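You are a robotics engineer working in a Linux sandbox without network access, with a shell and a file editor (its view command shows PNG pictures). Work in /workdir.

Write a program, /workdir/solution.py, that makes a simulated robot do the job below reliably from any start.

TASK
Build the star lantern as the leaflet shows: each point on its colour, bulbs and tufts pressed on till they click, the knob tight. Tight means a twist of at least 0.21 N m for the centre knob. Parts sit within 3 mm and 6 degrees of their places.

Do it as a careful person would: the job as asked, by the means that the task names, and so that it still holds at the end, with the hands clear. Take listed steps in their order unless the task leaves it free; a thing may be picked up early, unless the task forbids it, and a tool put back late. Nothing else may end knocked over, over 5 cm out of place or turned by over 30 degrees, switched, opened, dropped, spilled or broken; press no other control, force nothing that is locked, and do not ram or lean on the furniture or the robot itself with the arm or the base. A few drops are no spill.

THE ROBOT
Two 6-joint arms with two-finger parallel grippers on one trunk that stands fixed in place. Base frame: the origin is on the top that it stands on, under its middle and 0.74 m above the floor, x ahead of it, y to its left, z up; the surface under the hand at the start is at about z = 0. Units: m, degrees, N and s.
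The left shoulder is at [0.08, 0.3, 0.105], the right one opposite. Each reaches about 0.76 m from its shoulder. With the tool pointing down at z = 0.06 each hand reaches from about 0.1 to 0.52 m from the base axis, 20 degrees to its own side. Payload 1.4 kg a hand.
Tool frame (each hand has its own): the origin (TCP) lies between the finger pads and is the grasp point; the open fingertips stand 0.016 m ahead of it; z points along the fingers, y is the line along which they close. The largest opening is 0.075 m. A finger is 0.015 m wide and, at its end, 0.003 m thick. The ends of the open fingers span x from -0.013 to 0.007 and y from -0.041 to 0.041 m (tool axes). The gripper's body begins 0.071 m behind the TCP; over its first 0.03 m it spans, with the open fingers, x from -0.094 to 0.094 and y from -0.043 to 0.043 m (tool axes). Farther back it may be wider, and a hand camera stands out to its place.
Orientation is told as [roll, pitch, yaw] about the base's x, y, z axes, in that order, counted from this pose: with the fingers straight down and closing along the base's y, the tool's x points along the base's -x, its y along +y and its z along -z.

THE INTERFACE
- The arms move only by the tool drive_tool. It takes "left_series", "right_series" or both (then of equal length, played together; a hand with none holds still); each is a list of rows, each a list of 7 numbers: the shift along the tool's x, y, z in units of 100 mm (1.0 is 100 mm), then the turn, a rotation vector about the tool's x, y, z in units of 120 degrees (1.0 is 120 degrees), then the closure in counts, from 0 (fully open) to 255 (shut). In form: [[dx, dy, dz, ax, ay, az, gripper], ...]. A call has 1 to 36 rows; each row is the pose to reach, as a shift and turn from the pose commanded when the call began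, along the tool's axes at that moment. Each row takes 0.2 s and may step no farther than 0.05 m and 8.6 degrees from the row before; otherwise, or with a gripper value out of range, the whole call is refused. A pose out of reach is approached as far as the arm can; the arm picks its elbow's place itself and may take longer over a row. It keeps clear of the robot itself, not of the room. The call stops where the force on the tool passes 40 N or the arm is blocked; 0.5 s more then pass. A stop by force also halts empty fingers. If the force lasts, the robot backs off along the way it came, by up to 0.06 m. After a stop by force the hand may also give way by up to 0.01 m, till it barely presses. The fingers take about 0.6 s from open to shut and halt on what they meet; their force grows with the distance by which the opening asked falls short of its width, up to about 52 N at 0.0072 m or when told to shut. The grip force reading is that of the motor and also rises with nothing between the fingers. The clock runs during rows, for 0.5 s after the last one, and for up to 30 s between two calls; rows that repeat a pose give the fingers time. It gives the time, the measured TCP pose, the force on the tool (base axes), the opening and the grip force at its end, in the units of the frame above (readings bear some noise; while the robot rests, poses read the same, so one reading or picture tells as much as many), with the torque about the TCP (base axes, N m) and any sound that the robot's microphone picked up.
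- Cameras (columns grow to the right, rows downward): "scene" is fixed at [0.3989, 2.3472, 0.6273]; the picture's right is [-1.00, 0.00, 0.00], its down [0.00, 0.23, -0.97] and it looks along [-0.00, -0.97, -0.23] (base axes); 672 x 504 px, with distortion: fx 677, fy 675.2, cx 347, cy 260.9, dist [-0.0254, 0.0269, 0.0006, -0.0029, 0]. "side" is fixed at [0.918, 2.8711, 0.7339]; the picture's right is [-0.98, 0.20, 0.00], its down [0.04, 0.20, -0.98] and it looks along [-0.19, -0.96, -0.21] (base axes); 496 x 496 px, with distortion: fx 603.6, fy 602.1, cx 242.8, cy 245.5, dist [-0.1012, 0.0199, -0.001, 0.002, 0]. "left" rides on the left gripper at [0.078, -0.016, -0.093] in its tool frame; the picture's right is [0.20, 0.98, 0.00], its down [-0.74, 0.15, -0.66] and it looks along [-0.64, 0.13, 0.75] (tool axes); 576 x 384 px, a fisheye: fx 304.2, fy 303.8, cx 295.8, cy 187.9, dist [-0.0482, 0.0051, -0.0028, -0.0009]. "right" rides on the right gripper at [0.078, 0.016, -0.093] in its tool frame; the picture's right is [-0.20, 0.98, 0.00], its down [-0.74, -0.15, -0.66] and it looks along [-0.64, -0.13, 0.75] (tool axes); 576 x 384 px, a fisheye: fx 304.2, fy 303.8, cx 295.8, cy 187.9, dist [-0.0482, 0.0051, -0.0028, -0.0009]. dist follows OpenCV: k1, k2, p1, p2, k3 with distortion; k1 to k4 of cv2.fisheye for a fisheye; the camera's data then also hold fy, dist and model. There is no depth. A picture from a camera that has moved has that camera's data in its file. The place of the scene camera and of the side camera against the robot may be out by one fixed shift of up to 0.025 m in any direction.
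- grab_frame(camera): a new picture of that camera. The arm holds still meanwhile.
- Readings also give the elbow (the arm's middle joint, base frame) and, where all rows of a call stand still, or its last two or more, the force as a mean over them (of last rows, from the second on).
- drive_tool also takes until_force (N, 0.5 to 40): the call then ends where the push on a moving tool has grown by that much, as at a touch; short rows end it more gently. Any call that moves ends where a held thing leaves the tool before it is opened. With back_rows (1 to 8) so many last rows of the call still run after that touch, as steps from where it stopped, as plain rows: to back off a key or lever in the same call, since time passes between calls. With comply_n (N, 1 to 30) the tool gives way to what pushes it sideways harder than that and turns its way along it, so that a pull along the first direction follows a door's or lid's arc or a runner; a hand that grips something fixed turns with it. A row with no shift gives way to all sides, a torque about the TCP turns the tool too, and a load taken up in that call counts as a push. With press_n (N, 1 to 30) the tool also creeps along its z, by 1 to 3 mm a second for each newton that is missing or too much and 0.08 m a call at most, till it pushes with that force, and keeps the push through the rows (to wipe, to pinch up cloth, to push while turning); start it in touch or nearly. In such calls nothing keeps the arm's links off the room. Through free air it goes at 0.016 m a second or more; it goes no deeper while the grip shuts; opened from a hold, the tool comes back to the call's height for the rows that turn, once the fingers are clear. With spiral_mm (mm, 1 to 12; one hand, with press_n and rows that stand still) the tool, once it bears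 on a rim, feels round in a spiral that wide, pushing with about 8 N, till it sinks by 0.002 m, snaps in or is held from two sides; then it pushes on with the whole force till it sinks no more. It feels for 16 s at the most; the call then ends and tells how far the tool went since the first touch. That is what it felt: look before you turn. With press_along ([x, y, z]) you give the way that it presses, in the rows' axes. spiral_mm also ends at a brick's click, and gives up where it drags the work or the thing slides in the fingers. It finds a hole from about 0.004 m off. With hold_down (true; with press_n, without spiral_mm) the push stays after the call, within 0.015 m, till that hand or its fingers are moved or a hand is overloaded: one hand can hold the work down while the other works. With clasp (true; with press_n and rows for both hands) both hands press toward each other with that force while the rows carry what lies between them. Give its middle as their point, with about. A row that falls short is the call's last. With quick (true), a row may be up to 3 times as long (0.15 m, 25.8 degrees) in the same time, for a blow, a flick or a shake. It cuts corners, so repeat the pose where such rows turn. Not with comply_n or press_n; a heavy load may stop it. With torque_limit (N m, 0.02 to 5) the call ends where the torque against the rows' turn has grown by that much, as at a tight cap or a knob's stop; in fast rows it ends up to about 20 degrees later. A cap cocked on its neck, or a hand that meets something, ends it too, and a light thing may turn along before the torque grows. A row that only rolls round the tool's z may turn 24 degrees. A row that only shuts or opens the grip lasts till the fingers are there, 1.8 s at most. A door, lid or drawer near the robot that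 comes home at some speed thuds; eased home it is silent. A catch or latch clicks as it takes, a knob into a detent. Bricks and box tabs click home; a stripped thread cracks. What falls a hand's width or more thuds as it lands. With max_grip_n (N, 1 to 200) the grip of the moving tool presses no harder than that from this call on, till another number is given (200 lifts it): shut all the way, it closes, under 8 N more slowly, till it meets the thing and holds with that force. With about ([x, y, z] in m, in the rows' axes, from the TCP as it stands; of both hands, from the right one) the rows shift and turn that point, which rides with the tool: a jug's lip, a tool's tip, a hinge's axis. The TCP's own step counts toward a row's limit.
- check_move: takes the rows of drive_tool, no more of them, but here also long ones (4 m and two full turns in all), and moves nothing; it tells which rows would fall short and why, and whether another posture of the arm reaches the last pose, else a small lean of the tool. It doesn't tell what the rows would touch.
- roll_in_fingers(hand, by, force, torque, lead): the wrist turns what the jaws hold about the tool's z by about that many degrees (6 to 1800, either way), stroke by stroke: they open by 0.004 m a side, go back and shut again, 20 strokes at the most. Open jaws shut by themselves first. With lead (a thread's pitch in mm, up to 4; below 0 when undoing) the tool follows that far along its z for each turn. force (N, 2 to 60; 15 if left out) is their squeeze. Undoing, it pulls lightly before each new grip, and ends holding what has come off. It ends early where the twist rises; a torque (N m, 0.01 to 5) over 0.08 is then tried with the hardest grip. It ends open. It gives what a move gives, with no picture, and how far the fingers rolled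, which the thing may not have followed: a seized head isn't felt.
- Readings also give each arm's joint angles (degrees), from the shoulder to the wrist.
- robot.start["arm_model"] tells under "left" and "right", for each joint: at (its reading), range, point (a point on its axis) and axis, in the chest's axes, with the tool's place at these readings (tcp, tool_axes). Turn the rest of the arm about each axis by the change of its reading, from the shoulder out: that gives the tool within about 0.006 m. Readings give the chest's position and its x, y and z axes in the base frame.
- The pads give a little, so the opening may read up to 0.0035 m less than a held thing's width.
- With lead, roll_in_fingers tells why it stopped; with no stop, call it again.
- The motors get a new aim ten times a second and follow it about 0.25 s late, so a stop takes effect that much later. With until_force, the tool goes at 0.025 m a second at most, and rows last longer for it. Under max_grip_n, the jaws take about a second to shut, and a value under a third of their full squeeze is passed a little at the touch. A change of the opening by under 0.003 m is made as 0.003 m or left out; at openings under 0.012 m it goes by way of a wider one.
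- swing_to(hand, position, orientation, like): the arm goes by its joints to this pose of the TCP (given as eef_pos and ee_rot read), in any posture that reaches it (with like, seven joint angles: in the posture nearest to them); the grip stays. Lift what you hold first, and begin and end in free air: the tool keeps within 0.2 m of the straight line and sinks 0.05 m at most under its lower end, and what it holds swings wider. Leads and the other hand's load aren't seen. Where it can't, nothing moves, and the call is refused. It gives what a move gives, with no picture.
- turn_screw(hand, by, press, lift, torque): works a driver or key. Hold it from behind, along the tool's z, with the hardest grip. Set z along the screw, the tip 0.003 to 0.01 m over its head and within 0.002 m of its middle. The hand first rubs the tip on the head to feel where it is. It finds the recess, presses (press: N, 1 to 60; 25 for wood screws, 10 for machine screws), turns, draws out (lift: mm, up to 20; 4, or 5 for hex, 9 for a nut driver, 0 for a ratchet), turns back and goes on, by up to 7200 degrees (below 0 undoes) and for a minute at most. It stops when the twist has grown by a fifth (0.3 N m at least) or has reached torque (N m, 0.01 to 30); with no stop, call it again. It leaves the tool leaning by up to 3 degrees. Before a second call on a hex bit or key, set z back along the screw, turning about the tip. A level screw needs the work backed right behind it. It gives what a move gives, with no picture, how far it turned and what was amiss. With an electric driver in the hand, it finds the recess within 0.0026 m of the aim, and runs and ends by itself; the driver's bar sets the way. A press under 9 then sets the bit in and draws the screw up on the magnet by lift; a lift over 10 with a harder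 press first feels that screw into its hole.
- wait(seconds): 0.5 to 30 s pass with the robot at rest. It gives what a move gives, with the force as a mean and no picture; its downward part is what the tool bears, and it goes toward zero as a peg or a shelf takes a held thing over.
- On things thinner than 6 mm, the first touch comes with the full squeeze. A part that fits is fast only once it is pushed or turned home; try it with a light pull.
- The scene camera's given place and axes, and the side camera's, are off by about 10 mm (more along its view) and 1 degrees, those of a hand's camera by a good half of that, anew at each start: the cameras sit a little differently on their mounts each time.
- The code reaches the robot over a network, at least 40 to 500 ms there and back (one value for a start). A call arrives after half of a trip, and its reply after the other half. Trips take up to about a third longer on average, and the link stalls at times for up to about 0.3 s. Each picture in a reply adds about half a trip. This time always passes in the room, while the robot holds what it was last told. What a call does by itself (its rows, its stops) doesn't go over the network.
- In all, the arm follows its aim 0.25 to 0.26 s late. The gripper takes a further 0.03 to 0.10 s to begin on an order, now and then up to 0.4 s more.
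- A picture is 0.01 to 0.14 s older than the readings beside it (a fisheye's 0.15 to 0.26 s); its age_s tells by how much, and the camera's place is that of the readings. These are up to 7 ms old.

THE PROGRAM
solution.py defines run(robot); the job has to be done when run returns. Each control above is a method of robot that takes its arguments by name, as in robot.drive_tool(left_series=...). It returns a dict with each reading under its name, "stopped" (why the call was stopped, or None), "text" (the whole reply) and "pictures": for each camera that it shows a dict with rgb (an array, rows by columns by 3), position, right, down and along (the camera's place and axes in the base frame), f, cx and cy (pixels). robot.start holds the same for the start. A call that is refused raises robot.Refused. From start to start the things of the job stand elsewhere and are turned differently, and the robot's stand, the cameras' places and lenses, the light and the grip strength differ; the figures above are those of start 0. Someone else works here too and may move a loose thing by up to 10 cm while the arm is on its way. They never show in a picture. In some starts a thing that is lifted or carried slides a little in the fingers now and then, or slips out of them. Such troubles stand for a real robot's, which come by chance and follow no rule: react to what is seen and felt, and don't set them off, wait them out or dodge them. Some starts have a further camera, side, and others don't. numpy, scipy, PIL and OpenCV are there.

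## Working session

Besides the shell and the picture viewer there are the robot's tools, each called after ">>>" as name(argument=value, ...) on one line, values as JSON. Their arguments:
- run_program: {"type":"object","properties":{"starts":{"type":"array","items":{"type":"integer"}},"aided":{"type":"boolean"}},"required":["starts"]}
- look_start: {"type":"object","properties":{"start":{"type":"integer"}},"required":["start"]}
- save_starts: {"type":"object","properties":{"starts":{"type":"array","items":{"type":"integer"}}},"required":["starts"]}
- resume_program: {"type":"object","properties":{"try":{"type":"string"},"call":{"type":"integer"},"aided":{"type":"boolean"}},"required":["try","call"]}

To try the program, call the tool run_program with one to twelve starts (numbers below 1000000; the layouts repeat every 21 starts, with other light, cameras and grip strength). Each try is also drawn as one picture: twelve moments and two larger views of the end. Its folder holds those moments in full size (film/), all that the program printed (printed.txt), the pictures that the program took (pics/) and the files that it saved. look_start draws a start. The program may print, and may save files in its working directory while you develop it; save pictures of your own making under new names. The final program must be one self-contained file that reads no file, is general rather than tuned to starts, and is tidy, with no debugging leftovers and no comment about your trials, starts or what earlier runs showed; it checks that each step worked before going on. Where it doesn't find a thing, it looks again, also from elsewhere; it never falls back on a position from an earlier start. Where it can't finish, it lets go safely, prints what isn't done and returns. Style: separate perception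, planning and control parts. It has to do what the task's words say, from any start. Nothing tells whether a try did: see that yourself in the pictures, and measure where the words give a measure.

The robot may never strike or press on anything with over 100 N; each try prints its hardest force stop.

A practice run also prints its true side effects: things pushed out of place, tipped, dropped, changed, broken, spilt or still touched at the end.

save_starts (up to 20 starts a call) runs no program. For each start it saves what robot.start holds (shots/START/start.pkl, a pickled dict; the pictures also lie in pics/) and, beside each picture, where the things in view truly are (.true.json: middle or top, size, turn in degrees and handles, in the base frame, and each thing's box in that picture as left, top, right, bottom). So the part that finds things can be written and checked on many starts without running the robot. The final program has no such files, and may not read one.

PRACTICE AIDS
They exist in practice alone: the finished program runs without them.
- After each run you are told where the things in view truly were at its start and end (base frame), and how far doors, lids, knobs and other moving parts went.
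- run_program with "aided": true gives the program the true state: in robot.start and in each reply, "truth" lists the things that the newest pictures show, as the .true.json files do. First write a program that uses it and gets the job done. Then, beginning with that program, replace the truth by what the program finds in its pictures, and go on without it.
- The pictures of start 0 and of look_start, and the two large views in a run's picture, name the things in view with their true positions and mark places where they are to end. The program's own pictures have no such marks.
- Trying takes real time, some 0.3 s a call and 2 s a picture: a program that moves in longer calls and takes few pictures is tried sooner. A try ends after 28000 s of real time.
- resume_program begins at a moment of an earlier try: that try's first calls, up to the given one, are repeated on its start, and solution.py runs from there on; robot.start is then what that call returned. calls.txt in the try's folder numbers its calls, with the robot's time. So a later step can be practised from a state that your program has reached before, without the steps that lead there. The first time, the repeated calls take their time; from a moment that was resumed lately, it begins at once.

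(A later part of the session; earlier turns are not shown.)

```bash
cd /workdir; cat parts/57_reach.py parts/60_control.py parts/65_rig.py
```

```text
# =============================================================================
# Planning: moving things that cannot be gripped or reached as they lie
# =============================================================================

FAIR_REACH, BEST_REACH, HANDY_POINT, FRAME_ROOM, LONGEST_SLIDE = (0.25, 0.42), (0.3, 0.38), 0.65, 0.18, 0.115
SHUT_TIPS = np.array([(x, y, z) for x, z in FINGERTIPS[:, ::2] for y in (-2.5 * MM, 2.5 * MM)])


def reach_to(places):
    """The distance of places from the nearer arm."""
    return np.min([np.linalg.norm((places - chain.base)[..., :2], axis=-1) for chain in CHAINS.values()], axis=0)


def plan_frame_shift(world, frame, band, need):
    """The first leg of a free way that brings the frame's distance from an arm toward a band; or None.

    The greater the need, the longer the way that a gain is worth.
    """
    def misfit(places):
        return np.abs(reach_to(places) - np.clip(reach_to(places), *band))

    centre, shifts = frame.pose[:3, 3] * [1, 1, 0], table_grid(0.0125, [(-0.25, 0.255)] * 2)
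    cells = centre + shifts[np.argsort(np.linalg.norm(shifts, axis=1))]
    others = [t for t in world.things if t.pose is not None and t is not frame and t not in frame.mounted]
    rims = np.vstack([apply(t.pose, footprint(body, 10 * MM)) for t in others for body in t.shape.bodies]) * [1, 1, 0]
    needed = np.minimum(np.linalg.norm(rims - centre, axis=1) - 0.003, FRAME_ROOM)
    free = np.all(cdist(cells, rims) > needed, axis=1) & (np.linalg.norm(cells, axis=1) > min(np.linalg.norm(centre) - MM, 0.3))
    cells = cells[free & over_cloud(cells, np.vstack([world.homes, centre]), 0.02)]
    steps = cdist(cells, cells)
    lengths, before = dijkstra(steps * (steps < 0.03), indices=0, return_predecessors=True)
    gains = misfit(centre) - misfit(cells)
    end = np.where(gains > 0.025, gains - 0.25 / need * lengths, 0).clip(0).argmax()
    while end and not (steps[0, end] < LONGEST_SLIDE and np.all(from_segment(rims, centre, cells[end]) > needed - 2 * MM)):
        end = before[end]
    return cells[end] - centre if end else None


def plan_slide(rooms, kind, place, shift):
    """The hand and the grip with which a handle of a kind is slid from a place by shift; or None."""
    costs = np.array([np.max([grip_costs(room, kind, shifted(place, shift * share), 0.03) for share in (0, 0.5, 1)], axis=0)
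                      for room in rooms.values()])
    hand, pitch, heading = np.unravel_index(costs.argmin(), costs.shape)
    return (list(rooms)[hand], grip_pose(kind, HEADINGS[heading], PITCHES[pitch])) if np.isfinite(costs.min()) else None


def nearer_places(world, rooms, point):
    """Free shifts over the table after which a far point can be gripped, and what that costs; best first."""
    shifts = table_grid(0.015, [(-0.135, 0.14)] * 2)
    lengths, reach = np.linalg.norm(shifts, axis=1), reach_to(point.pose[:3, 3] + shifts)
    ways = apply(point.pose, footprint(point.shape.corners, 8 * MM)) + shifts[:, None, None] * np.linspace(0.25, 1, 7)[:, None, None]
    free = ~taken(world.standing(but=point), ways.reshape(-1, 3), 0.01).reshape(len(shifts), -1).any(1)
    shifts = shifts[free & (lengths < 0.14) & (reach < reach_to(point.pose[:3, 3]) - 0.015) & (reach > HANDY_POINT - 0.02)]
    costs = np.array([min(grip_costs(room, point.kind, shifted(point.pose, shift)).min() for room in rooms.values())
                      + 10 * np.linalg.norm(shift) for shift in shifts])
    return [(shifts[i], costs[i]) for i in np.argsort(costs) if np.isfinite(costs[i])]


def plan_draw(places, rooms, point):
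    """The hand, the spot of its fingertips and its pose on a point's top, and the shift to one of the places; or None."""
    lead, swing, pitch, roll = np.reshape(np.meshgrid(np.arange(14, 25, 5) * MM, np.arange(-15, 16, 5) * DEG,
                                                      np.arange(50, 73, 4) * DEG, np.arange(-105, 106, 15) * DEG), (4, -1))
    offers = []
    for hand, room in rooms.items():
        away = unit((point.pose[:3, 3] - room.arm.chain.base) * [1, 1, 0])
        rots = tool_turn(bearing(away) + swing, pitch, roll)
        tips = SHUT_TIPS[(rots @ SHUT_TIPS.T)[:, 2].argmin(1)]
        tools = pose(point.pose[:3, 3] + UP * POINT_TOP * MM - lead[:, None] * away - np.einsum("nij,nj->ni", rots, tips), rots)
        at_start = tool_costs(room, tools, 0.03) + 150 * lead
        able = np.argsort(at_start)[:150]
        for shift, cost in places[:12]:
            costs = at_start[able] + tool_costs(room, shifted(tools[able], shift / 2), 0.03) + tool_costs(room, shifted(tools[able], shift), 0.03)
            best = able[costs.argmin()]
            offers.append((cost + costs.min() / 3, hand, tips[best], inverse(point.pose) @ tools[best], shift))
    best = min(offers, key=lambda offer: offer[0], default=(np.inf,))
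    return best[1:] if np.isfinite(best[0]) else None


def plan_tipping(rooms, point):
    """How an upside-down point is tipped onto its side by the shut fingers, from within its lowest wall; or None.

    Gives the hand, its pose in the point's axes, and the shifts from there that press the wall down and leave it.
    """
    wall = min((point.pose @ wall for wall in WALLS), key=lambda wall: wall[2, 0])
    outward = unit(wall[:3, 0] * [1, 1, 0])
    shifts = [0.026 * outward - 0.023 * UP, 0.06 * outward - 0.02 * UP]
    swing, pitch, roll = np.reshape(np.meshgrid(np.arange(-30, 31, 15) * DEG, np.arange(10, 56, 5) * DEG, HEADINGS), (3, -1))
    rots = tool_turn(bearing(-outward) + swing, pitch, roll)
    tools = pose(apply(wall, np.array([[-0.011, 0, 0.011]])) - rots @ SHUT_TIPS.mean(0), rots)
    costs = np.array([np.max([tool_costs(room, shifted(tools, shift), 0.03) for shift in (0 * UP, *shifts)], axis=0) for room in rooms.values()])
    costs += ((pitch - 40 * DEG) / (15 * DEG)) ** 2 + (swing / (25 * DEG)) ** 2
    hand, best = np.unravel_index(costs.argmin(), costs.shape)
    return (list(rooms)[hand], inverse(point.pose) @ tools[best], shifts) if np.isfinite(costs.min()) else None


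# =============================================================================
# Control
# =============================================================================

FRICTION = np.array([0.35, 0.24, 0.53, 0.65, 0.75, 0.75]) * DEG
FRICTION_PER_LOAD = np.array([0, 0.138, 0.08, 0.27, 0.28, 0]) * DEG
SAG = np.array([0, 0.06, 0.02, 0.025, 0, 0])
AIM_SCATTER = np.array([0.4, 0.6, 0.8, 0.5, 0.3, 0.3]) * DEG
OPENINGS, CLOSURES = (0, 0.008, 0.016, 0.028, 0.04, 0.057, 0.075), (255, 230, 200, 160, 120, 60, 0)
ROW_SHIFT, ROW_TURN, MOST_ROWS = 0.046, 8 * DEG, 36
# With less bend than this in the elbow, the arm takes longer to come to rest.
STRETCHED = 35 * DEG


class Trouble(Exception):
    """A step did not go as planned; doubted is a thing that has to be looked for anew."""

    def __init__(self, text, doubted=None):
        super().__init__(text)
        self.doubted = doubted


class Missing(Trouble):
    """A thing is not where it was."""

    def __init__(self, thing):
        super().__init__(f"the {thing.name} is not where it was", thing)


def friction(weight):
    """How far a joint's command has to lead before the joint moves."""
    return FRICTION + FRICTION_PER_LOAD * np.abs(weight)


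def closure_for(opening):
    return float(np.interp(opening, OPENINGS, CLOSURES))


class Arm:
    """Drives one arm by its joints, with the friction and the give of each allowed for."""

    def __init__(self, robot, hand, world):
        self.robot, self.hand, self.world = robot, hand, world
        self.calibration, self.chain = world.arms[hand], CHAINS[hand]
        self.command = self.joints_in(robot.start)
        self.links = self.command - give(-gravity(self.chain, self.command))
        self.closure, self.clicks = 0, 0
        self.learnt = np.zeros((3, 6))
        self.read(robot.start)

    def joints_in(self, reply):
        rot = Rotation.from_euler("xyz", reply[f"{self.hand}_ee_rot"], degrees=True).as_matrix() @ DOWN
        return self.chain.solve(pose(reply[f"{self.hand}_eef_pos"], rot))[0]

    def read(self, reply):
        """Takes in a reply; a link stays where it was for as long as the slack of its joint allows."""
        self.reply, self.motors, self.opening = reply, self.joints_in(reply), reply[f"{self.hand}_opening"]
        self.clicks += any(line.startswith("heard:") and ("snap" in line or "click" in line) for line in reply["text"].splitlines())
        weight, lead = gravity(self.chain, self.motors), self.command - self.motors
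        limit = np.maximum(friction(weight), np.abs(lead) - AIM_SCATTER)
        most, least = (give(STIFFNESS * np.clip(lead + s * AIM_SCATTER, -limit, limit) - weight) for s in (1, -1))
        self.links = np.clip(self.links, self.motors - most, self.motors - least)
        self.world.follow(self.hand, self.motors)

    @property
    def angles(self):
        return self.motors + self.calibration.lead(self.motors - self.links)

    @property
    def tool(self):
        return self.calibration.tool(self.angles)

    def state(self, picture=None):
        return View(self.hand, picture, self.motors, self.motors - self.links, self.opening)

    def view(self):
        return self.state(Picture(self.robot.grab_frame(camera=self.hand)["pictures"][self.hand]))

    def twist_about(self, point):
        """The torque on the tool about the upright axis through a point."""
        force, torque = (self.reply[f"{self.hand}_wrist_{name}"] for name in ("force", "torque"))
        return torque[2] + np.cross(self.tool[:3, 3] - point, force)[2]

    def rows(self, start, commands):
        """The rows of one call that lead from the command start through these commands."""
        moves = inverse(self.chain.tool(start)) @ self.chain.tool(np.array(commands))
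        turns = Rotation.from_matrix(moves[:, :3, :3]).as_rotvec() / (120 * DEG)
        return {f"{self.hand}_series": np.c_[moves[:, :3, 3] * 10, turns, np.full(len(moves), self.closure)].tolist()}

    def steps_between(self, a, b, speed=1.0):
        """How many rows it takes from one set of joint values to another."""
        tools = self.chain.tool(np.linspace(a, b, 9))
        steps = np.array([difference(p, q) for p, q in itertools.pairwise(tools)]).reshape(-1, 2, 3)
        return int((8 * np.linalg.norm(steps, axis=2) / (ROW_SHIFT, ROW_TURN)).max() / speed) + 1

    def drive(self, commands, **options):
        """Plays joint commands, a row each."""
        commands = np.clip(commands, self.chain.low + DEG / 2, self.chain.high - DEG / 2)
        commands = np.vstack([np.linspace(a, b, self.steps_between(a, b) + 1)[1:]
                              for a, b in itertools.pairwise([self.command, *commands])])
        for part in np.array_split(commands, (len(commands) - 1) // MOST_ROWS + 1):
            reply = self.robot.drive_tool(**self.rows(self.command, part), **options)
            self.command = self.joints_in(reply) if reply["stopped"] else part[-1]
            self.read(reply)
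            if reply["stopped"]:
                log("STOP", reply["stopped"])
                self.regain()
                raise Trouble(reply["stopped"])

    def regain(self):
        """Makes the robot's commanded pose the one where the arm stands."""
        self.command, self.learnt[0] = self.motors, 0
        with suppress(self.robot.Refused):
            self.read(self.robot.swing_to(hand=self.hand, position=list(self.reply[f"{self.hand}_eef_pos"]),
                                          orientation=list(self.reply[f"{self.hand}_ee_rot"])))

    def command_for(self, angles, sense=0, load=0.0):
        """The command that brings the links to angles, each moving in its sense, against a load on the joints."""
        weight = gravity(self.chain, angles)
        lead = sense * friction(weight) + self.learnt[sense, range(6)] + (load - SAG * weight) / STIFFNESS
        return angles - self.calibration.lead(give(STIFFNESS * lead - weight)) + lead

    def follow(self, path, hold=2, load=lambda angles: 0.0):
        """Carries the links through path, a row for each of its points; returns the sense of their last steps."""
        at, commands = self.angles, []
        for angles in path:
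            sense = np.where(np.abs(angles - at) > 0.02 * DEG, np.sign(angles - at), 0).astype(int)
            at = np.where(sense, angles, at)
            commands.append(self.command_for(at, sense, load(at)))
        before = self.angles  # dev
        sluggish = min(self.angles[2], np.min(path, axis=0)[2]) < STRETCHED
        self.drive(commands + commands[-1:] * (hold + 4 * sluggish))
        log_move(self, before, at, sense)
        return sense

    def travel(self, waypoints, speed=0.8):
        """Goes by way of these joint values; returns whether the robot has let the arm get about as far as the last."""
        self.learnt[0] = 0
        self.follow(np.vstack([np.linspace(a, b, self.steps_between(a, b, speed) + 1)[1:] for a, b in itertools.pairwise(waypoints)]))
        if np.any(np.abs(self.command - self.motors) > friction(gravity(self.chain, self.motors)) + 2.5 * DEG):
            log("SHORT", (self.command - self.motors) / DEG)
            self.regain()
        return np.abs(self.angles - waypoints[-1]).max() < 12 * DEG

    def line(self, goal):
        """Moves the tool straight to a pose."""
        start = self.tool
        twist = difference(goal, start)
        count = int(max(np.linalg.norm(twist[:3]) / 0.008, np.linalg.norm(twist[3:]) / (4 * DEG))) + 2
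        self.follow(self.calibration.solve(np.array([nudged(start, twist * s) for s in np.arange(1, count + 1) / count]))[0])

    def aim(self, point, goal, with_yaw=False):
        """Joint values at which a point of the tool lies as in the tool pose goal, by shoulder and wrist alone."""
        angles, target = self.angles, apply(goal, point[None])[0]
        axes, joints = ([0, 1, 2, 5], [1, 3, 4, 5]) if with_yaw else ([0, 1, 2], [1, 3, 4])
        for _ in range(3):
            tool = self.calibration.tool(angles)
            miss = np.r_[target - apply(tool, point[None])[0], difference(goal, tool)[3:]]
            slopes = self.chain.jacobian(angles, apply(self.chain.tool(angles), point[None])[0])
            angles[joints] += np.linalg.solve(slopes[axes][:, joints], miss[axes])
        return angles

    def miss(self, point, goal, with_yaw=False):
        """How far off its goal the point would come down by the shoulder alone."""
        step = (self.aim(point, goal, with_yaw) - self.angles)[3:]
        slopes = self.chain.jacobian(self.angles, apply(self.chain.tool(self.angles), point[None])[0])[:, 3:]
        return np.linalg.norm(np.r_[slopes[:2] @ step, with_yaw * 0.05 * slopes[5] @ step])

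    def settle(self, point, goal, tolerance, with_yaw=False):
        """Trims the wrist until the shoulder alone will bring the point down on its goal; learns what each joint needs."""
        for _ in range(14):
            if self.miss(point, goal, with_yaw) < tolerance:
                return
            step = (self.aim(point, goal, with_yaw) - self.angles) * [0, 0, 0, 1, 1, 1]
            step[np.abs(step) * [0, 0, 0, 0.22, 0.17, 0.07] < tolerance / 2] = 0
            before = self.angles  # dev
            target = self.angles + 0.85 * step
            sense = self.follow([target])
            error = np.where(sense, 0.2 * np.clip(target - self.angles, -0.6 * DEG, 0.6 * DEG), 0.7 * (target - self.angles))
            self.learnt[sense, range(6)] = np.clip(self.learnt[sense, range(6)] + error, -2 * DEG, 2 * DEG)
            log("trim", step[3:] / DEG, (self.angles - before) / DEG, self.learnt[:, 2:5].ravel() / DEG, level=2)

    def dip(self, shoulder, rows=3):
        """Turns the shoulder alone to an angle."""
        self.follow(np.linspace(self.angles, self.angles + (shoulder - self.angles[1]) * np.eye(6)[1], rows + 1)[1:])

    def lower(self, point, goal, tolerance):
        """Dips a point of the tool to its height in the tool pose goal, aiming deeper by what it has fallen short."""
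        short = 0.0
        for _ in range(3):
            self.dip(self.aim(point, shifted(goal, -UP * short))[1])
            above = apply(self.tool - goal, point[None])[0, 2]
            if above < tolerance:
                return
            short += min(above - tolerance / 2, 0.005)

    def pressing(self, point, force):
        """The joint torques, by posture, with which a point of the tool pushes straight down."""
        return lambda angles: -force * self.chain.jacobian(angles, apply(self.chain.tool(angles), point[None])[0])[2]

    def push(self, point, goal, force, **options):
        """Pushes down with a point of the tool, where the tool pose goal has it. A stop only ends the push."""
        angles = self.aim(point, goal)
        with suppress(Trouble):
            self.drive([self.command_for(angles, 0, self.pressing(point, force)(angles))] * 3, **options)

    def rise(self, height):
        """Lifts the tool straight up, by as much of a height as the arm can."""
        tools = np.array([shifted(self.tool, UP * height * share) for share in (1, 0.75, 0.5, 0.25)])
        self.line(tools[(self.calibration.solve(tools)[1] > 0).argmax()])

    def rest(self):
        self.drive([self.command_for(self.angles)] * 3)

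    def fingers(self, opening, **options):
        """Sets the fingers while the links stay where they are."""
        self.closure = closure_for(opening)
        self.drive([self.command_for(self.angles)] * 6, **options)


PARKED = np.array([0, -35, 105, 70, 0, 0]) * DEG
TRAVEL_FLOOR, SEARCH_FLOOR, LANTERN_HEIGHT = 0.02, 0.07, 0.085
NUDGE = np.array([MM, MM, 0, 0, 0, 0.5 * DEG])


def parked(arm):
    return np.abs(arm.angles - PARKED).max() < 12 * DEG


class Rig:
    """Both arms among the things: moves that keep clear, and looks that keep the world up to date."""

    def __init__(self, robot, world):
        self.robot, self.world = robot, world
        self.arms = {hand: Arm(robot, hand, world) for hand in CHAINS}
        self.frame, self.leaflet, self.block = (next(t for t in world.things if t.kind == k) for k in ("frame", "leaflet", "block"))
        self.rng = np.random.default_rng(0)
        self.samples, self.view = {}, None

    def other(self, arm):
        return next(other for other in self.arms.values() if other is not arm)

    def held(self, arm):
        return next((thing for thing in self.world.things if thing.holder == arm.hand), None)

    def room(self, arm, floor=TRAVEL_FLOOR):
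        other, held = self.other(arm), self.held(arm)
        if self.frame.pose is None and self.frame.mounted:
            floor = LANTERN_HEIGHT
        balls = whole_arm(other.chain, other.angles, other.opening)
        return Room(self.world, arm.hand, arm.opening, balls, held and load_balls(held, held.pose), floor=floor)

    def go(self, arm, choices, floor=TRAVEL_FLOOR):
        """Takes the arm to the first of these joint values that it gets to."""
        room = self.room(arm, floor)
        for angles in choices[:4]:
            route = room.route(arm.angles, angles, self.rng)
            if route is not None and arm.travel(route):
                return
        raise Trouble("there is no free way for the arm")

    def hover(self, arm, tool):
        """Takes the hand to a little above a tool pose."""
        angles, margins = arm.calibration.solve(np.array([shifted(tool, UP * h) for h in (0.04, 0.025, 0.012, 0)]))
        self.go(arm, angles[(margins > DEG) & (self.room(arm).body_gap(angles) > 0)])

    def face(self, arm, thing, sample):
        """Turns the arm's camera on a thing; sample is a view by it with the hand as it is."""
        self.go(arm, lookouts_on(self.world, self.room(arm, SEARCH_FLOOR), sample, arm.angles, thing, self.rng), SEARCH_FLOOR)

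    def look(self, arm, *things):
        """Takes a picture and fits these things and the lantern in it; returns the fits of the first one's landmarks."""
        self.view = arm.view()
        landmarks = [t for t in self.frame.landmarks if t.pose is not None and expected(self.world, self.view, t)]
        fits = {thing: track(self.world, self.view, thing) for thing in dict.fromkeys((*landmarks, *things))}
        return [fits[thing] for thing in things[0].landmarks if thing in fits]

    def sees(self, arm, *things):
        """Whether a new picture bears out the first of these things."""
        return any(fit.good for fit in self.look(arm, *things))

    def watch(self, arm, *things):
        """Looks at the work in hand, and gives it up if two pictures show that the first of these things has gone."""
        for _ in range(2):
            if max((fit.match for fit in self.look(arm, *things) if fit.count > 20), default=1) > 0.35:
                return
        raise Missing(things[0])

    def verify(self, arm, thing, *others):
        """Makes sure that a thing is where it is thought to be, if need be from elsewhere; returns whether the arm has stayed."""
        for attempt in range(4):
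            if attempt > 1:
                self.face(arm, thing, self.view)
            self.world.loosen(thing, NUDGE / 2 if thing is self.frame and not attempt else 4 * NUDGE)
            if self.sees(arm, thing, *others):
                return attempt < 2
        raise Missing(thing)

    def approach(self, arm, tool, thing, *others):
        """Takes the hand over the pose tool() and makes sure of the thing there."""
        self.hover(arm, tool())
        if not self.verify(arm, thing, *others):
            self.hover(arm, tool())

    def park(self, arm, floor=TRAVEL_FLOOR):
        if not parked(arm):
            self.go(arm, [PARKED] * 3, floor)

    def rooms_for(self, thing, opening=None, spare=SPARE, yielding=()):
        """Each arm's room for handling a thing while the other arm is parked; yielding things may be pushed aside."""
        opening, ignore = opening or approach_opening(thing), (thing, *yielding)
        return {hand: Room(self.world, hand, opening, whole_arm(self.other(arm).chain, PARKED, 0), ignore=ignore, spare=spare)
                for hand, arm in self.arms.items()}
```

```bash
cd /workdir; cat parts/68_skills.py parts/70_task.py
```

```text
# =============================================================================
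# Handling the parts
# =============================================================================

HELD_SPREAD = np.array([1.0 * MM, 0.3 * MM, 0.6 * MM, 0.4 * DEG, 1.0 * DEG, 1.5 * DEG])
SET_SPREAD = np.array([2 * MM, 2 * MM, 0.5 * MM, 0.3 * DEG, 0.3 * DEG, 2 * DEG])
# The rim that each kind has to pass on the way down: its height above the seat, and the aim's tolerance.
RIMS = {kind: np.array(sizes) * MM for kind, sizes in
        {"bulb": (10, 0.6), "tuft": (10.2, 0.6), "point": (7, 1.0), "rosette": (24.2, 0.6), "knob": (7, 0.6)}.items()}
REST_SPREAD = np.array([2.5 * MM, 2.5 * MM, 2 * MM, 1.5 * DEG, 1.5 * DEG, 3 * DEG])
BESIDE, OVER_POINTS = 0.01, 0.056
# Where to try for a hole in turn, ahead of the hand and to its left (mm).
TRIALS = ((0, 0), (0, 0), (-1.6, 0), (1.6, 0), (0, 1.6), (0, -1.6), (-3.2, 0), (3.2, 0))
CLICK_FORCES = (10, 16, 22, 27, 32, 36, 39, 39)
DRAWING_FORCE = 3
THREAD_PITCH, TIGHT, SNUG = 1.25 * MM, 0.36, 0.08


class Hands:
    """Picks parts up, sets them down and mounts them."""

    def __init__(self, rig):
        self.rig, self.world, self.frame = rig, rig.world, rig.frame

    @staticmethod
    def grips(arm, thing):
        return -0.005 < arm.opening - GRIPS[thing.kind][1] * MM < 0.003

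    def close_on(self, arm, thing):
        arm.fingers(0, max_grip_n=GRIPS[thing.kind][2])
        log("opening", arm.opening, arm.reply[arm.hand + "_grip_force"])
        if not self.grips(arm, thing):
            arm.fingers(approach_opening(thing))
            raise Trouble(f"the fingers did not close on the {thing.name}", thing)

    def line_up(self, arm, point, goal, tolerance, things, with_yaw=False):
        """Looks and trims until a picture shows that a point of the tool will come down as in the pose goal()."""
        for slack in (1, 1, 1.5, 2, 3):
            self.rig.watch(arm, *things)
            log("miss", arm.miss(point(), goal(), with_yaw) * 1000)
            if arm.miss(point(), goal(), with_yaw) < slack * tolerance:
                return
            arm.settle(point(), goal(), 0.7 * tolerance, with_yaw)
        raise Trouble("the hand does not line up")

    def grasp(self, arm, thing, grip):
        """Closes the fingers on a thing; returns its pose in the tool's axes."""
        def over(height):
            return shifted(above_table(thing.pose @ grip), (UP + thing.pose[:3, 2] * [0.5, 0.5, 0]) * height)

        clear = min(apply(thing.pose, thing.shape.corners)[:, 2].max() - apply(over(0), FINGERTIPS)[:, 2].min(), 0.035) + 0.008
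        arm.closure = closure_for(approach_opening(thing))
        self.rig.approach(arm, lambda: over(clear), thing)
        arm.line(over(clear))
        self.rig.watch(arm, thing)
        arm.line(over(0.005))
        self.line_up(arm, lambda: PAD, lambda: over(0), 0.0012, [thing])
        arm.lower(PAD, over(0.0005), 0.0025)
        self.rig.watch(arm, thing)
        held = inverse(arm.tool) @ thing.pose
        log("grip off", difference(arm.tool, over(0)) * ([1000] * 3 + [1 / DEG] * 3))
        self.close_on(arm, thing)
        return squeezed(held)

    def pick(self, arm, thing, grip):
        held = self.grasp(arm, thing, grip)
        self.world.put(thing, held, HELD_SPREAD * [1, 1, 1, 1, 1, 1 + 3 * (thing.kind == "point")], arm.hand)
        arm.rise(0.06)
        self.rig.look(arm, thing)
        log("held", difference(thing.pose, inverse(grip)) * ([1000] * 3 + [1 / DEG] * 3))
        if not self.grips(arm, thing):
            raise Trouble(f"the {thing.name} has slipped out")

    def release(self, arm, thing):
        """Lets go and lifts the hand; returns whether a picture shows the thing where it was left."""
        arm.fingers((GRIPS[thing.kind][1] + 14) * MM)
        arm.rise(0.045)
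        return self.rig.sees(arm, thing)

    def set_down(self, arm, thing, place):
        def over(height):
            return shifted(place @ inverse(thing.pose), UP * height)

        self.rig.hover(arm, over(0.03))
        self.rig.look(arm, thing)
        arm.line(over(0.006))
        arm.dip(arm.aim(thing.pose[:3, 3], over(-0.004))[1])
        arm.push(thing.pose[:3, 3], over(0), 2)
        arm.rest()
        off = difference(arm.tool @ thing.pose, place)
        log("set down", off * ([1000] * 3 + [1 / DEG] * 3))
        if off[2] > 0.007:
            raise Trouble(f"something lies under the {thing.name}")
        self.world.put(thing, nudged(place, off * [1, 1, 0, 0, 0, 1]), SET_SPREAD)
        self.release(arm, thing)

    def slide_frame(self, arm, handle, grip, shift):
        """Slides the frame over the table by a handle in its middle."""
        centre = self.grasp(arm, handle, grip)[:3, 3]
        arm.line(shifted(arm.tool, shift))
        arm.rest()
        self.world.put(self.frame, flat_pose(*apply(arm.tool, centre[None])[0, :2], yaw_of(self.frame.pose)), 2 * SET_SPREAD)
        arm.fingers(approach_opening(handle))
        arm.rise(0.045)

    def draw(self, arm, point, tip, touch, shift):
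        """Draws a point over the table with the shut fingers' tip pressed lightly on its top."""
        def over(height):
            return shifted(point.pose @ touch, UP * height)

        arm.closure = closure_for(0)
        self.rig.approach(arm, lambda: over(0.022), point)
        arm.line(over(0.008))
        self.line_up(arm, lambda: tip, lambda: over(0), 0.002, [point])
        arm.dip(arm.aim(tip, over(0))[1])
        arm.push(tip, over(0), DRAWING_FORCE)
        start = arm.tool
        log("touch", (apply(start, tip[None])[0] - point.pose[:3, 3]) * 1000)
        path = np.array([shifted(start, shift * share) for share in np.linspace(0, 1, 20)[1:]])
        arm.follow(arm.calibration.solve(path)[0], load=arm.pressing(tip, DRAWING_FORCE))
        moved = np.diff(apply(np.array([start, arm.tool]), tip[None]), axis=0)[0, 0] * [1, 1, 0]
        log("drawn", shift * 1000, moved * 1000, apply(arm.tool, tip[None])[0, 2] * 1000)
        self.world.put(point, shifted(point.pose, moved), NEW_SPREAD)
        arm.rise(0.04)
        self.rig.verify(arm, point)

    def tip_over(self, arm, point, touch, shifts):
        """Tips an upside-down point onto its side: the shut fingers enter its hollow and press its lowest wall down."""
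        def over(height):
            return shifted(point.pose @ touch, -point.pose[:3, 2] * height)

        arm.closure = closure_for(0)
        self.rig.approach(arm, lambda: over(0.04), point)
        arm.line(over(0.025))
        self.line_up(arm, lambda: PAD, lambda: over(0.022), 0.002, [point])
        for shift in (0, *shifts):
            arm.line(shifted(over(0), shift))
            log("tip", difference(arm.tool, shifted(over(0), shift))[:3] * 1000, arm.reply[arm.hand + "_wrist_force"])
        arm.rise(0.06)

    def off_seat(self, arm, thing, seat):
        """How far a part lies from a seat on the frame: sideways, upward and in its turn."""
        off = inverse(self.frame.pose @ seat) @ (arm.tool @ thing.pose if thing.holder else thing.pose)
        log_seat(arm, thing, self.frame.pose @ seat)
        return np.hypot(*off[:2, 3]), off[2, 3], lean_of(off) if thing.shape.round else np.linalg.norm(difference(off, pose())[3:])

    def sink(self, arm, point, seat):
        """Lowers a point between its neighbours, outward of its seat where there is more room."""
        def over(height):
            return self.frame.pose @ seat @ pose([BESIDE, 0, height]) @ inverse(point.pose)

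        self.rig.approach(arm, lambda: over(OVER_POINTS), self.frame, point)
        arm.line(over(OVER_POINTS))
        self.line_up(arm, lambda: point.pose[:3, 3], lambda: over(OVER_POINTS - 0.005), 0.003, [self.frame, point], True)
        arm.line(over(0.014))
        self.rig.look(arm, point)
        if self.off_seat(arm, point, seat)[1] > 0.024:
            raise Trouble(f"the {point.name} catches on the way down")

    def enter(self, arm, thing, seat, aside):
        """Lets a held part down on its seat, aiming aside of it; returns whether it goes in."""
        def over(height):
            return shifted(self.frame.pose @ seat @ inverse(thing.pose), aside + UP * height)

        rim, tolerance = RIMS[thing.kind]
        arm.line(over(rim + 0.005))
        if self.off_seat(arm, thing, seat)[1] > rim + 0.015:
            raise Trouble(f"something is in the way of the {thing.name}")
        self.line_up(arm, lambda: thing.pose[:3, 3], lambda: over(rim - MM), tolerance, [self.frame, thing], not thing.shape.round)
        tip = thing.pose[:3, 3]
        arm.lower(tip, over(rim - 0.003), 0.004)
        log_seat(arm, thing, self.frame.pose @ seat, "dipped")
        arm.follow(np.linspace(arm.angles, arm.aim(tip, over(0)), 4)[1:])
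        arm.push(tip, over(0), 4)
        sideways, height, _ = self.off_seat(arm, thing, seat)
        if height < -0.004 or sideways > 0.008:
            raise Trouble(f"the {thing.name} has come down beside its seat")
        if thing.kind == "knob":
            self.twist(arm, (arm.tool @ thing.pose)[:3, 3], 45 * DEG, 6)
            return self.stays_down(arm)
        if abs(height - rim) < 0.0045 and thing.shape.round:
            self.world.touch(arm.state(), thing, self.frame, height - rim)
        return height < max(rim / 2, rim - 0.006)

    @staticmethod
    def stays_down(arm):
        """Whether what the hand grips holds against a light pull."""
        arm.rest()
        start = arm.tool
        arm.line(shifted(start, UP * 0.008))
        risen = arm.tool[2, 3] - start[2, 3]
        log("risen", risen * 1000)
        arm.line(start)
        return risen < 0.005

    @staticmethod
    def click(arm, thing, goal, clicks):
        """Presses a part ever harder till the microphone has counted more than so many clicks; returns whether it has."""
        tip, slanted = thing.pose[:3, 3], too_slanted(thing.kind, pitch_of(arm.tool))
        for force in CLICK_FORCES[:1 if slanted else None]:
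            if arm.clicks > clicks:
                break
            arm.push(tip, goal, force, max_grip_n=max(GRIPS[thing.kind][2], 1.35 * force))
            log("pressed", force, arm.clicks - clicks, arm.reply[arm.hand + "_wrist_force"])
        arm.push(tip, goal, 3)
        if arm.clicks == clicks and not slanted:
            raise Trouble(f"the {thing.name} does not click")
        return arm.clicks > clicks

    def mount(self, arm, thing, seat):
        """Sets a held part on a seat of the frame, makes it fast if its kind needs that and the grip allows, and lets go."""
        if thing.kind == "point":
            self.sink(arm, thing, seat)
        else:
            above = shifted(seat, UP * (RIMS[thing.kind][0] + 0.005))
            self.rig.approach(arm, lambda: self.frame.pose @ above @ inverse(thing.pose), self.frame, thing)
        axes, clicks = turn(2, bearing(arm.tool[:3, 1]) - np.pi / 2)[:, :2], arm.clicks
        if not any(self.enter(arm, thing, seat, axes @ trial * MM) for trial in TRIALS):
            raise Trouble(f"the {thing.name} does not go on its seat")
        fast = thing.kind == "knob" or thing.kind in PRESSED and self.click(arm, thing, self.frame.pose @ seat @ inverse(thing.pose), clicks)
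        arm.rest()
        self.world.loosen(self.frame, NUDGE)
        if fast:
            self.world.attach(thing, self.frame, shifted(seat, UP * 0.006 * (thing.kind == "knob")))
        else:
            self.world.put_on(thing, self.frame, seat, REST_SPREAD)
        if not (self.release(arm, thing) or fast):
            self.rig.verify(arm, thing)

    @staticmethod
    def twist(arm, centre, angle, press):
        """Turns the hand clockwise about the upright axis through centre, pressing down there."""
        start = arm.tool
        turns = -np.linspace(0, angle, int(angle / (5 * DEG)) + 2)[1:]
        path = arm.calibration.solve(pose(centre, turn(2, turns)) @ pose(-centre) @ start)[0]
        arm.follow(path, 3, arm.pressing(apply(inverse(start), centre[None])[0], press))

    def turn_knob(self, arm, knob, sweep, twists):
        """Turns the gripped knob by sweep or till it is tight, noting its twists; returns the angle and whether it is."""
        turned = 0.0
        while True:
            resistance = twists[-1] - np.median(twists) if len(twists) > 4 else 0.0
            if turned > sweep - 4 * DEG or (turned and resistance > TIGHT):
                return turned, resistance > TIGHT
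            step, press = (8 * DEG, 14) if resistance > SNUG else (25 * DEG, 8)
            step = min(step, sweep - turned)
            self.twist(arm, knob.pose[:3, 3], step, press)
            twists.append(arm.twist_about(knob.pose[:3, 3]))
            turned += step

    def tighten(self, arm, knob, stroke, twists):
        """Screws the knob down stroke by stroke; twists holds what the wrist has felt of it so far."""
        def at(angle, height):
            return pose(knob.pose[:3, 3] + UP * height) @ grip_pose("knob", angle, stroke.pitch)

        heading, sweep, turned = stroke.heading, stroke.sweep, stroke.sweep / 2
        arm.closure = closure_for(approach_opening(knob))
        self.rig.approach(arm, lambda: at(heading - turned, 0.012), self.frame, knob)
        arm.line(at(heading - turned, 0.006))
        for _ in range(int(2700 * DEG / sweep)):
            arm.follow(arm.calibration.solve(np.array([at(angle, 0.006) for angle in heading - np.linspace(turned, 0, 30)[1:]]))[0])
            self.world.loosen(self.frame, NUDGE)
            self.line_up(arm, lambda: PAD, lambda: at(heading, 0), 0.001, [self.frame, knob])
            arm.dip(arm.aim(PAD, at(heading, 0.002))[1])
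            self.close_on(arm, knob)
            count = len(twists)  # dev
            turned, tight = self.turn_knob(arm, knob, sweep, twists)
            log("knob", round(turned / DEG), (inverse(self.frame.pose) @ knob.pose)[:3, 3] * 1000, yaw_of(self.frame.pose) / DEG, np.array(twists[count:]))
            lowered = shifted(knob.seat, -UP * THREAD_PITCH * turned / (2 * np.pi))
            self.world.attach(knob, self.frame, max(lowered, SEATS["knob"][0], key=lambda seat: seat[2, 3]))
            arm.rest()
            if tight:
                self.world.loosen(knob, np.r_[0, 0, 2 * MM, 0, 0, 0])
                if self.release(arm, knob) and self.off_seat(arm, knob, SEATS["knob"][0])[1] > 0.003:
                    raise Trouble("the knob binds before it is down")
                return
            arm.fingers(approach_opening(knob))
        raise Trouble("the knob does not get tight")

    def back_off(self, arm):
        """Lifts the hand clear after a trouble; returns the part that has slipped out of it, if any."""
        thing = self.rig.held(arm)
        with suppress(Trouble):
            arm.rest()
            if thing is None and arm.closure == CLOSURES[0]:
                arm.fingers(arm.opening + 0.016)
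            arm.rise(np.clip(0.13 - arm.tool[2, 3], 0.005, 0.07))
        return thing if thing and not self.grips(arm, thing) else None


# =============================================================================
# The job
# =============================================================================

STEPS = (["bulb"] * 5 + [f"{colour} point" for colour in ("yellow", "red", "white", "blue", "green")]
         + ["rosette", "knob", "tightening"] + ["tuft"] * 5)
TRIES, SLIDES, AWKWARD_SEAT, AWKWARD_CARRY = 24, 12, 2.5, 10.5


def kit():
    things = [Thing("frame", frame_shape()), Thing("leaflet", leaflet_shape()), Thing("block", block_shape())]
    things += [Thing("point", point_shape(colour), colour) for colour in ARM_COLOURS]
    things += [Thing("rosette", rosette_shape()), Thing("knob", knob_shape())]
    return things + [Thing(kind, shape) for kind, shape in (("tuft", tuft_shape()), ("bulb", bulb_shape())) for _ in range(5)]


class Builder:
    """Takes the leaflet's steps in their order, and each again after a trouble."""

    def __init__(self, rig):
        self.rig, self.world, self.frame, self.hands = rig, rig.world, rig.frame, Hands(rig)
        self.steps, self.twists = list(STEPS), []
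        self.part = self.seat = self.plan = None
        self.failed, self.last_seen, self.slides_left = [], {}, SLIDES

    @property
    def spare(self):
        """The gap that the fingers leave round a loose part; it shrinks each time that no way to the part is found."""
        return SPARE * (1 - min(self.failed.count(None), 3))

    def loose(self, name):
        return [thing for thing in self.world.things if thing.name == name and thing not in self.frame.mounted]

    def free_seats(self, name):
        used = [part.seat[:2, 3] for part in self.frame.mounted if part.name == name]
        return [seat for seat in SEATS[name] if all(np.linalg.norm(seat[:2, 3] - other) > 0.01 for other in used)]

    def choose(self, name):
        """The loose part of this name that lies on a seat, else the one that is the easiest to mount; and its seat."""
        parts, seats = [thing for thing in self.loose(name) if thing.pose is not None], self.free_seats(name)
        for part, seat in itertools.product(parts, seats):
            if np.linalg.norm((self.frame.pose @ seat - part.pose)[:2, 3]) < 0.02:
                return part, seat

        def costs(thing, place):
            return np.array([grip_costs(room, thing.kind, place).min(1) for room in self.rig.rooms_for(thing).values()])

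        sources = np.array([costs(part, part.pose) for part in parts])
        targets = np.array([costs(parts[0], self.frame.pose @ seat) for seat in seats])
        table = (sources[:, None] + targets).min((2, 3)).clip(None, 50)
        order = min(itertools.permutations(range(len(seats)), len(parts)), key=lambda o: (table[range(len(o)), o] ** 2).sum())
        first = table[range(len(order)), order].argmin()
        return parts[first], seats[order[first]]

    def locate(self, name):
        """Looks for the frame and for the loose parts of a name, if they are not known."""
        for kind in dict.fromkeys(("frame", name)):
            things = self.loose(kind)
            unknown = [thing for thing in things if thing.pose is None]
            if unknown and (kind in self.last_seen or unknown == things):
                look_for(self.rig, unknown, self.last_seen.pop(kind, None))

    def take_arm(self, hand):
        """The arm that is to work, once the other one is out of its way."""
        self.rig.park(self.rig.other(self.rig.arms[hand]))
        return self.rig.arms[hand]

    def lose(self, thing):
        """Gives up the place of a thing, to look for it round there."""
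        self.last_seen[thing.name] = (self.rig.arms[thing.holder].tool if thing.holder else thing.pose)[:3, 3]
        for other in list(filter(in_block, self.world.standing())) if in_block(thing) else [thing]:
            self.world.forget(other)

    def shift_frame(self, band):
        """Slides the frame toward a band of distances from an arm, if there is room; returns whether it did."""
        shift = plan_frame_shift(self.world, self.frame, band, 1 + len(self.failed)) if self.slides_left else None
        handle = [self.frame, *(part for part in self.frame.mounted if part.kind in ("rosette", "knob"))][-1]
        plan = None if shift is None else plan_slide(self.rig.rooms_for(handle), handle.kind, handle.pose, shift)
        if plan:
            log("== slide", plan[0], self.frame.pose[:2, 3], shift * 1000)
            self.slides_left -= 1
            self.hands.slide_frame(self.take_arm(plan[0]), handle, plan[1], shift)
            self.lose(self.frame)
        return plan is not None

    def bring_point_nearer(self, point):
        """Draws a far point toward an arm if there is room; returns whether it did."""
        places = nearer_places(self.world, self.rig.rooms_for(point), point)
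        plan = plan_draw(places, self.rig.rooms_for(point, opening=2 * MM), point)
        if plan:
            log("== draw", plan[0], point.pose[:2, 3], plan[3] * 1000)
            self.hands.draw(self.take_arm(plan[0]), point, *plan[1:])
        return plan is not None

    def tip_over(self, point):
        """Tips an upside-down point onto its side; if there is no other way, small loose parts have to yield."""
        small = [thing for thing in self.world.standing() if thing.shape.radius < SMALL and thing.seat is None and not in_block(thing)]
        plan = plan_tipping(self.rig.rooms_for(point, 2 * MM, self.spare, small * (None in self.failed)), point)
        if plan is None:
            raise Trouble(f"the {point.name} lies upside down where no hand can tip it over")
        log("== tip over", plan[0], point.pose[:2, 3], plan[2][1] * 1000)
        self.hands.tip_over(self.take_arm(plan[0]), point, *plan[1:])
        self.lose(point)

    def rests_on_seat(self, part, seat):
        """Whether a part that needs no fastening has been seen at its place."""
        sideways, height, turned = self.hands.off_seat(None, part, seat)
        return part.kind in RESTING and sideways < 0.003 and abs(height) < 0.0035 and turned < 5 * DEG

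    def fetch(self, name):
        """Picks up the next part of a name, unless it is at its place or something has first to be brought nearer."""
        (self.part, self.seat), self.plan = self.choose(name), None
        if self.rests_on_seat(self.part, self.seat):
            self.world.attach(self.part, self.frame, self.seat)
            return
        if upside_down(self.part):
            self.tip_over(self.part)
            return
        rooms, goal = self.rig.rooms_for(self.part), self.frame.pose @ self.seat
        awkward = min(grip_costs(room, self.part.kind, goal).min() for room in rooms.values()) > AWKWARD_SEAT
        if self.shift_frame(BEST_REACH if awkward or len(self.failed) > 2 else FAIR_REACH):
            return
        picking = self.rig.rooms_for(self.part, spare=self.spare)
        self.plan = plan_transfer(self.world, picking, rooms, self.part, goal, self.failed)
        far = self.plan is None or self.plan.cost > AWKWARD_CARRY + 2 * len(self.failed)
        if far and self.part.kind == "point" and not tipped(self.part) and self.bring_point_nearer(self.part):
            return
        if self.plan is None:
            raise Trouble(f"the {name} is out of reach")
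        arm = self.take_arm(self.plan.hand)
        log("==", name, arm.hand, "cost", round(self.plan.cost, 1), "pitch", round(self.plan.pitch / DEG), self.part.pose[:2, 3], "" if self.plan.staging is None else self.plan.staging[:2, 3])
        self.hands.pick(arm, self.part, self.plan.grip)

    def deliver(self):
        """Takes the held part to its seat; to the table instead if it is to be gripped anew."""
        part, staging = self.part, self.plan.staging
        arm = self.take_arm(part.holder)
        target = self.frame.pose @ self.seat if staging is None else staging
        place = easiest_turn(self.rig.rooms_for(part)[arm.hand], part, target, staging is None)
        if place is None or self.failed.count(self.plan) > 1 + (part.kind == "bulb"):
            self.put_away(arm, part)
            self.lose(part)
            self.failed.append(self.plan)
        elif staging is None:
            self.hands.mount(arm, part, inverse(self.frame.pose) @ place)
        else:
            self.hands.set_down(arm, part, place)

    def put_away(self, arm, part):
        place = easiest_spot(self.world, self.rig.rooms_for(part)[arm.hand], part)
        if place is None:
            raise Trouble(f"there is no place to put the {part.name} down")
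        self.hands.set_down(arm, part, place)

    def tighten(self):
        knob = next(part for part in self.frame.mounted if part.kind == "knob")
        self.plan = plan_stroke(self.rig.rooms_for(knob), knob, self.failed)
        if self.plan is None:
            raise Trouble("no hand can turn the knob")
        log("== tighten", self.plan.hand, np.array([self.plan.pitch, self.plan.heading, self.plan.sweep]) / DEG)
        self.hands.tighten(self.take_arm(self.plan.hand), knob, self.plan, self.twists)

    def recover(self, trouble):
        """Gets the hands clear and gives up the places of things that have gone."""
        log("!! TROUBLE", trouble)
        gone = [trouble.doubted] if trouble.doubted else []
        if not isinstance(trouble, Missing):
            self.failed.append(self.plan)
        for arm in self.rig.arms.values():
            if not parked(arm):
                gone += filter(None, [self.hands.back_off(arm)])
        for thing in dict.fromkeys(gone):
            self.lose(self.frame if thing in self.frame.mounted else thing)

    def take_step(self, name):
        left = len(self.loose(name))
        self.failed, self.plan = [], None
        for _ in range(TRIES):
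            try:
                self.locate(name)
                if name == "tightening":
                    return self.tighten()
                if self.part and self.part.holder:
                    self.deliver()
                else:
                    self.fetch(name)
            except Trouble as trouble:
                self.recover(trouble)
            if len(self.loose(name)) < left:
                return None
        raise Trouble(f"the {name} fails again and again")

    def build(self):
        while self.steps:
            self.take_step(self.steps[0])
            self.steps.pop(0)
            log_step(self)

    def let_go(self):
        """Puts down what a hand still holds and takes both hands away from the work."""
        for arm in self.rig.arms.values():
            with suppress(Trouble, self.rig.robot.Refused):
                if self.rig.held(arm):
                    self.put_away(arm, self.rig.held(arm))
            with suppress(Trouble, self.rig.robot.Refused):
                self.rig.park(arm)


def run(robot):
    builder = Builder(Rig(robot, World(kit())))
    try:
        look_round(builder.rig)
        builder.build()
    except (Trouble, robot.Refused) as trouble:
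        print(f"Giving up: {trouble}. Not done: {', '.join(builder.steps)}.")
    else:
        print("The lantern is built.")
    finally:
        builder.let_go()
```

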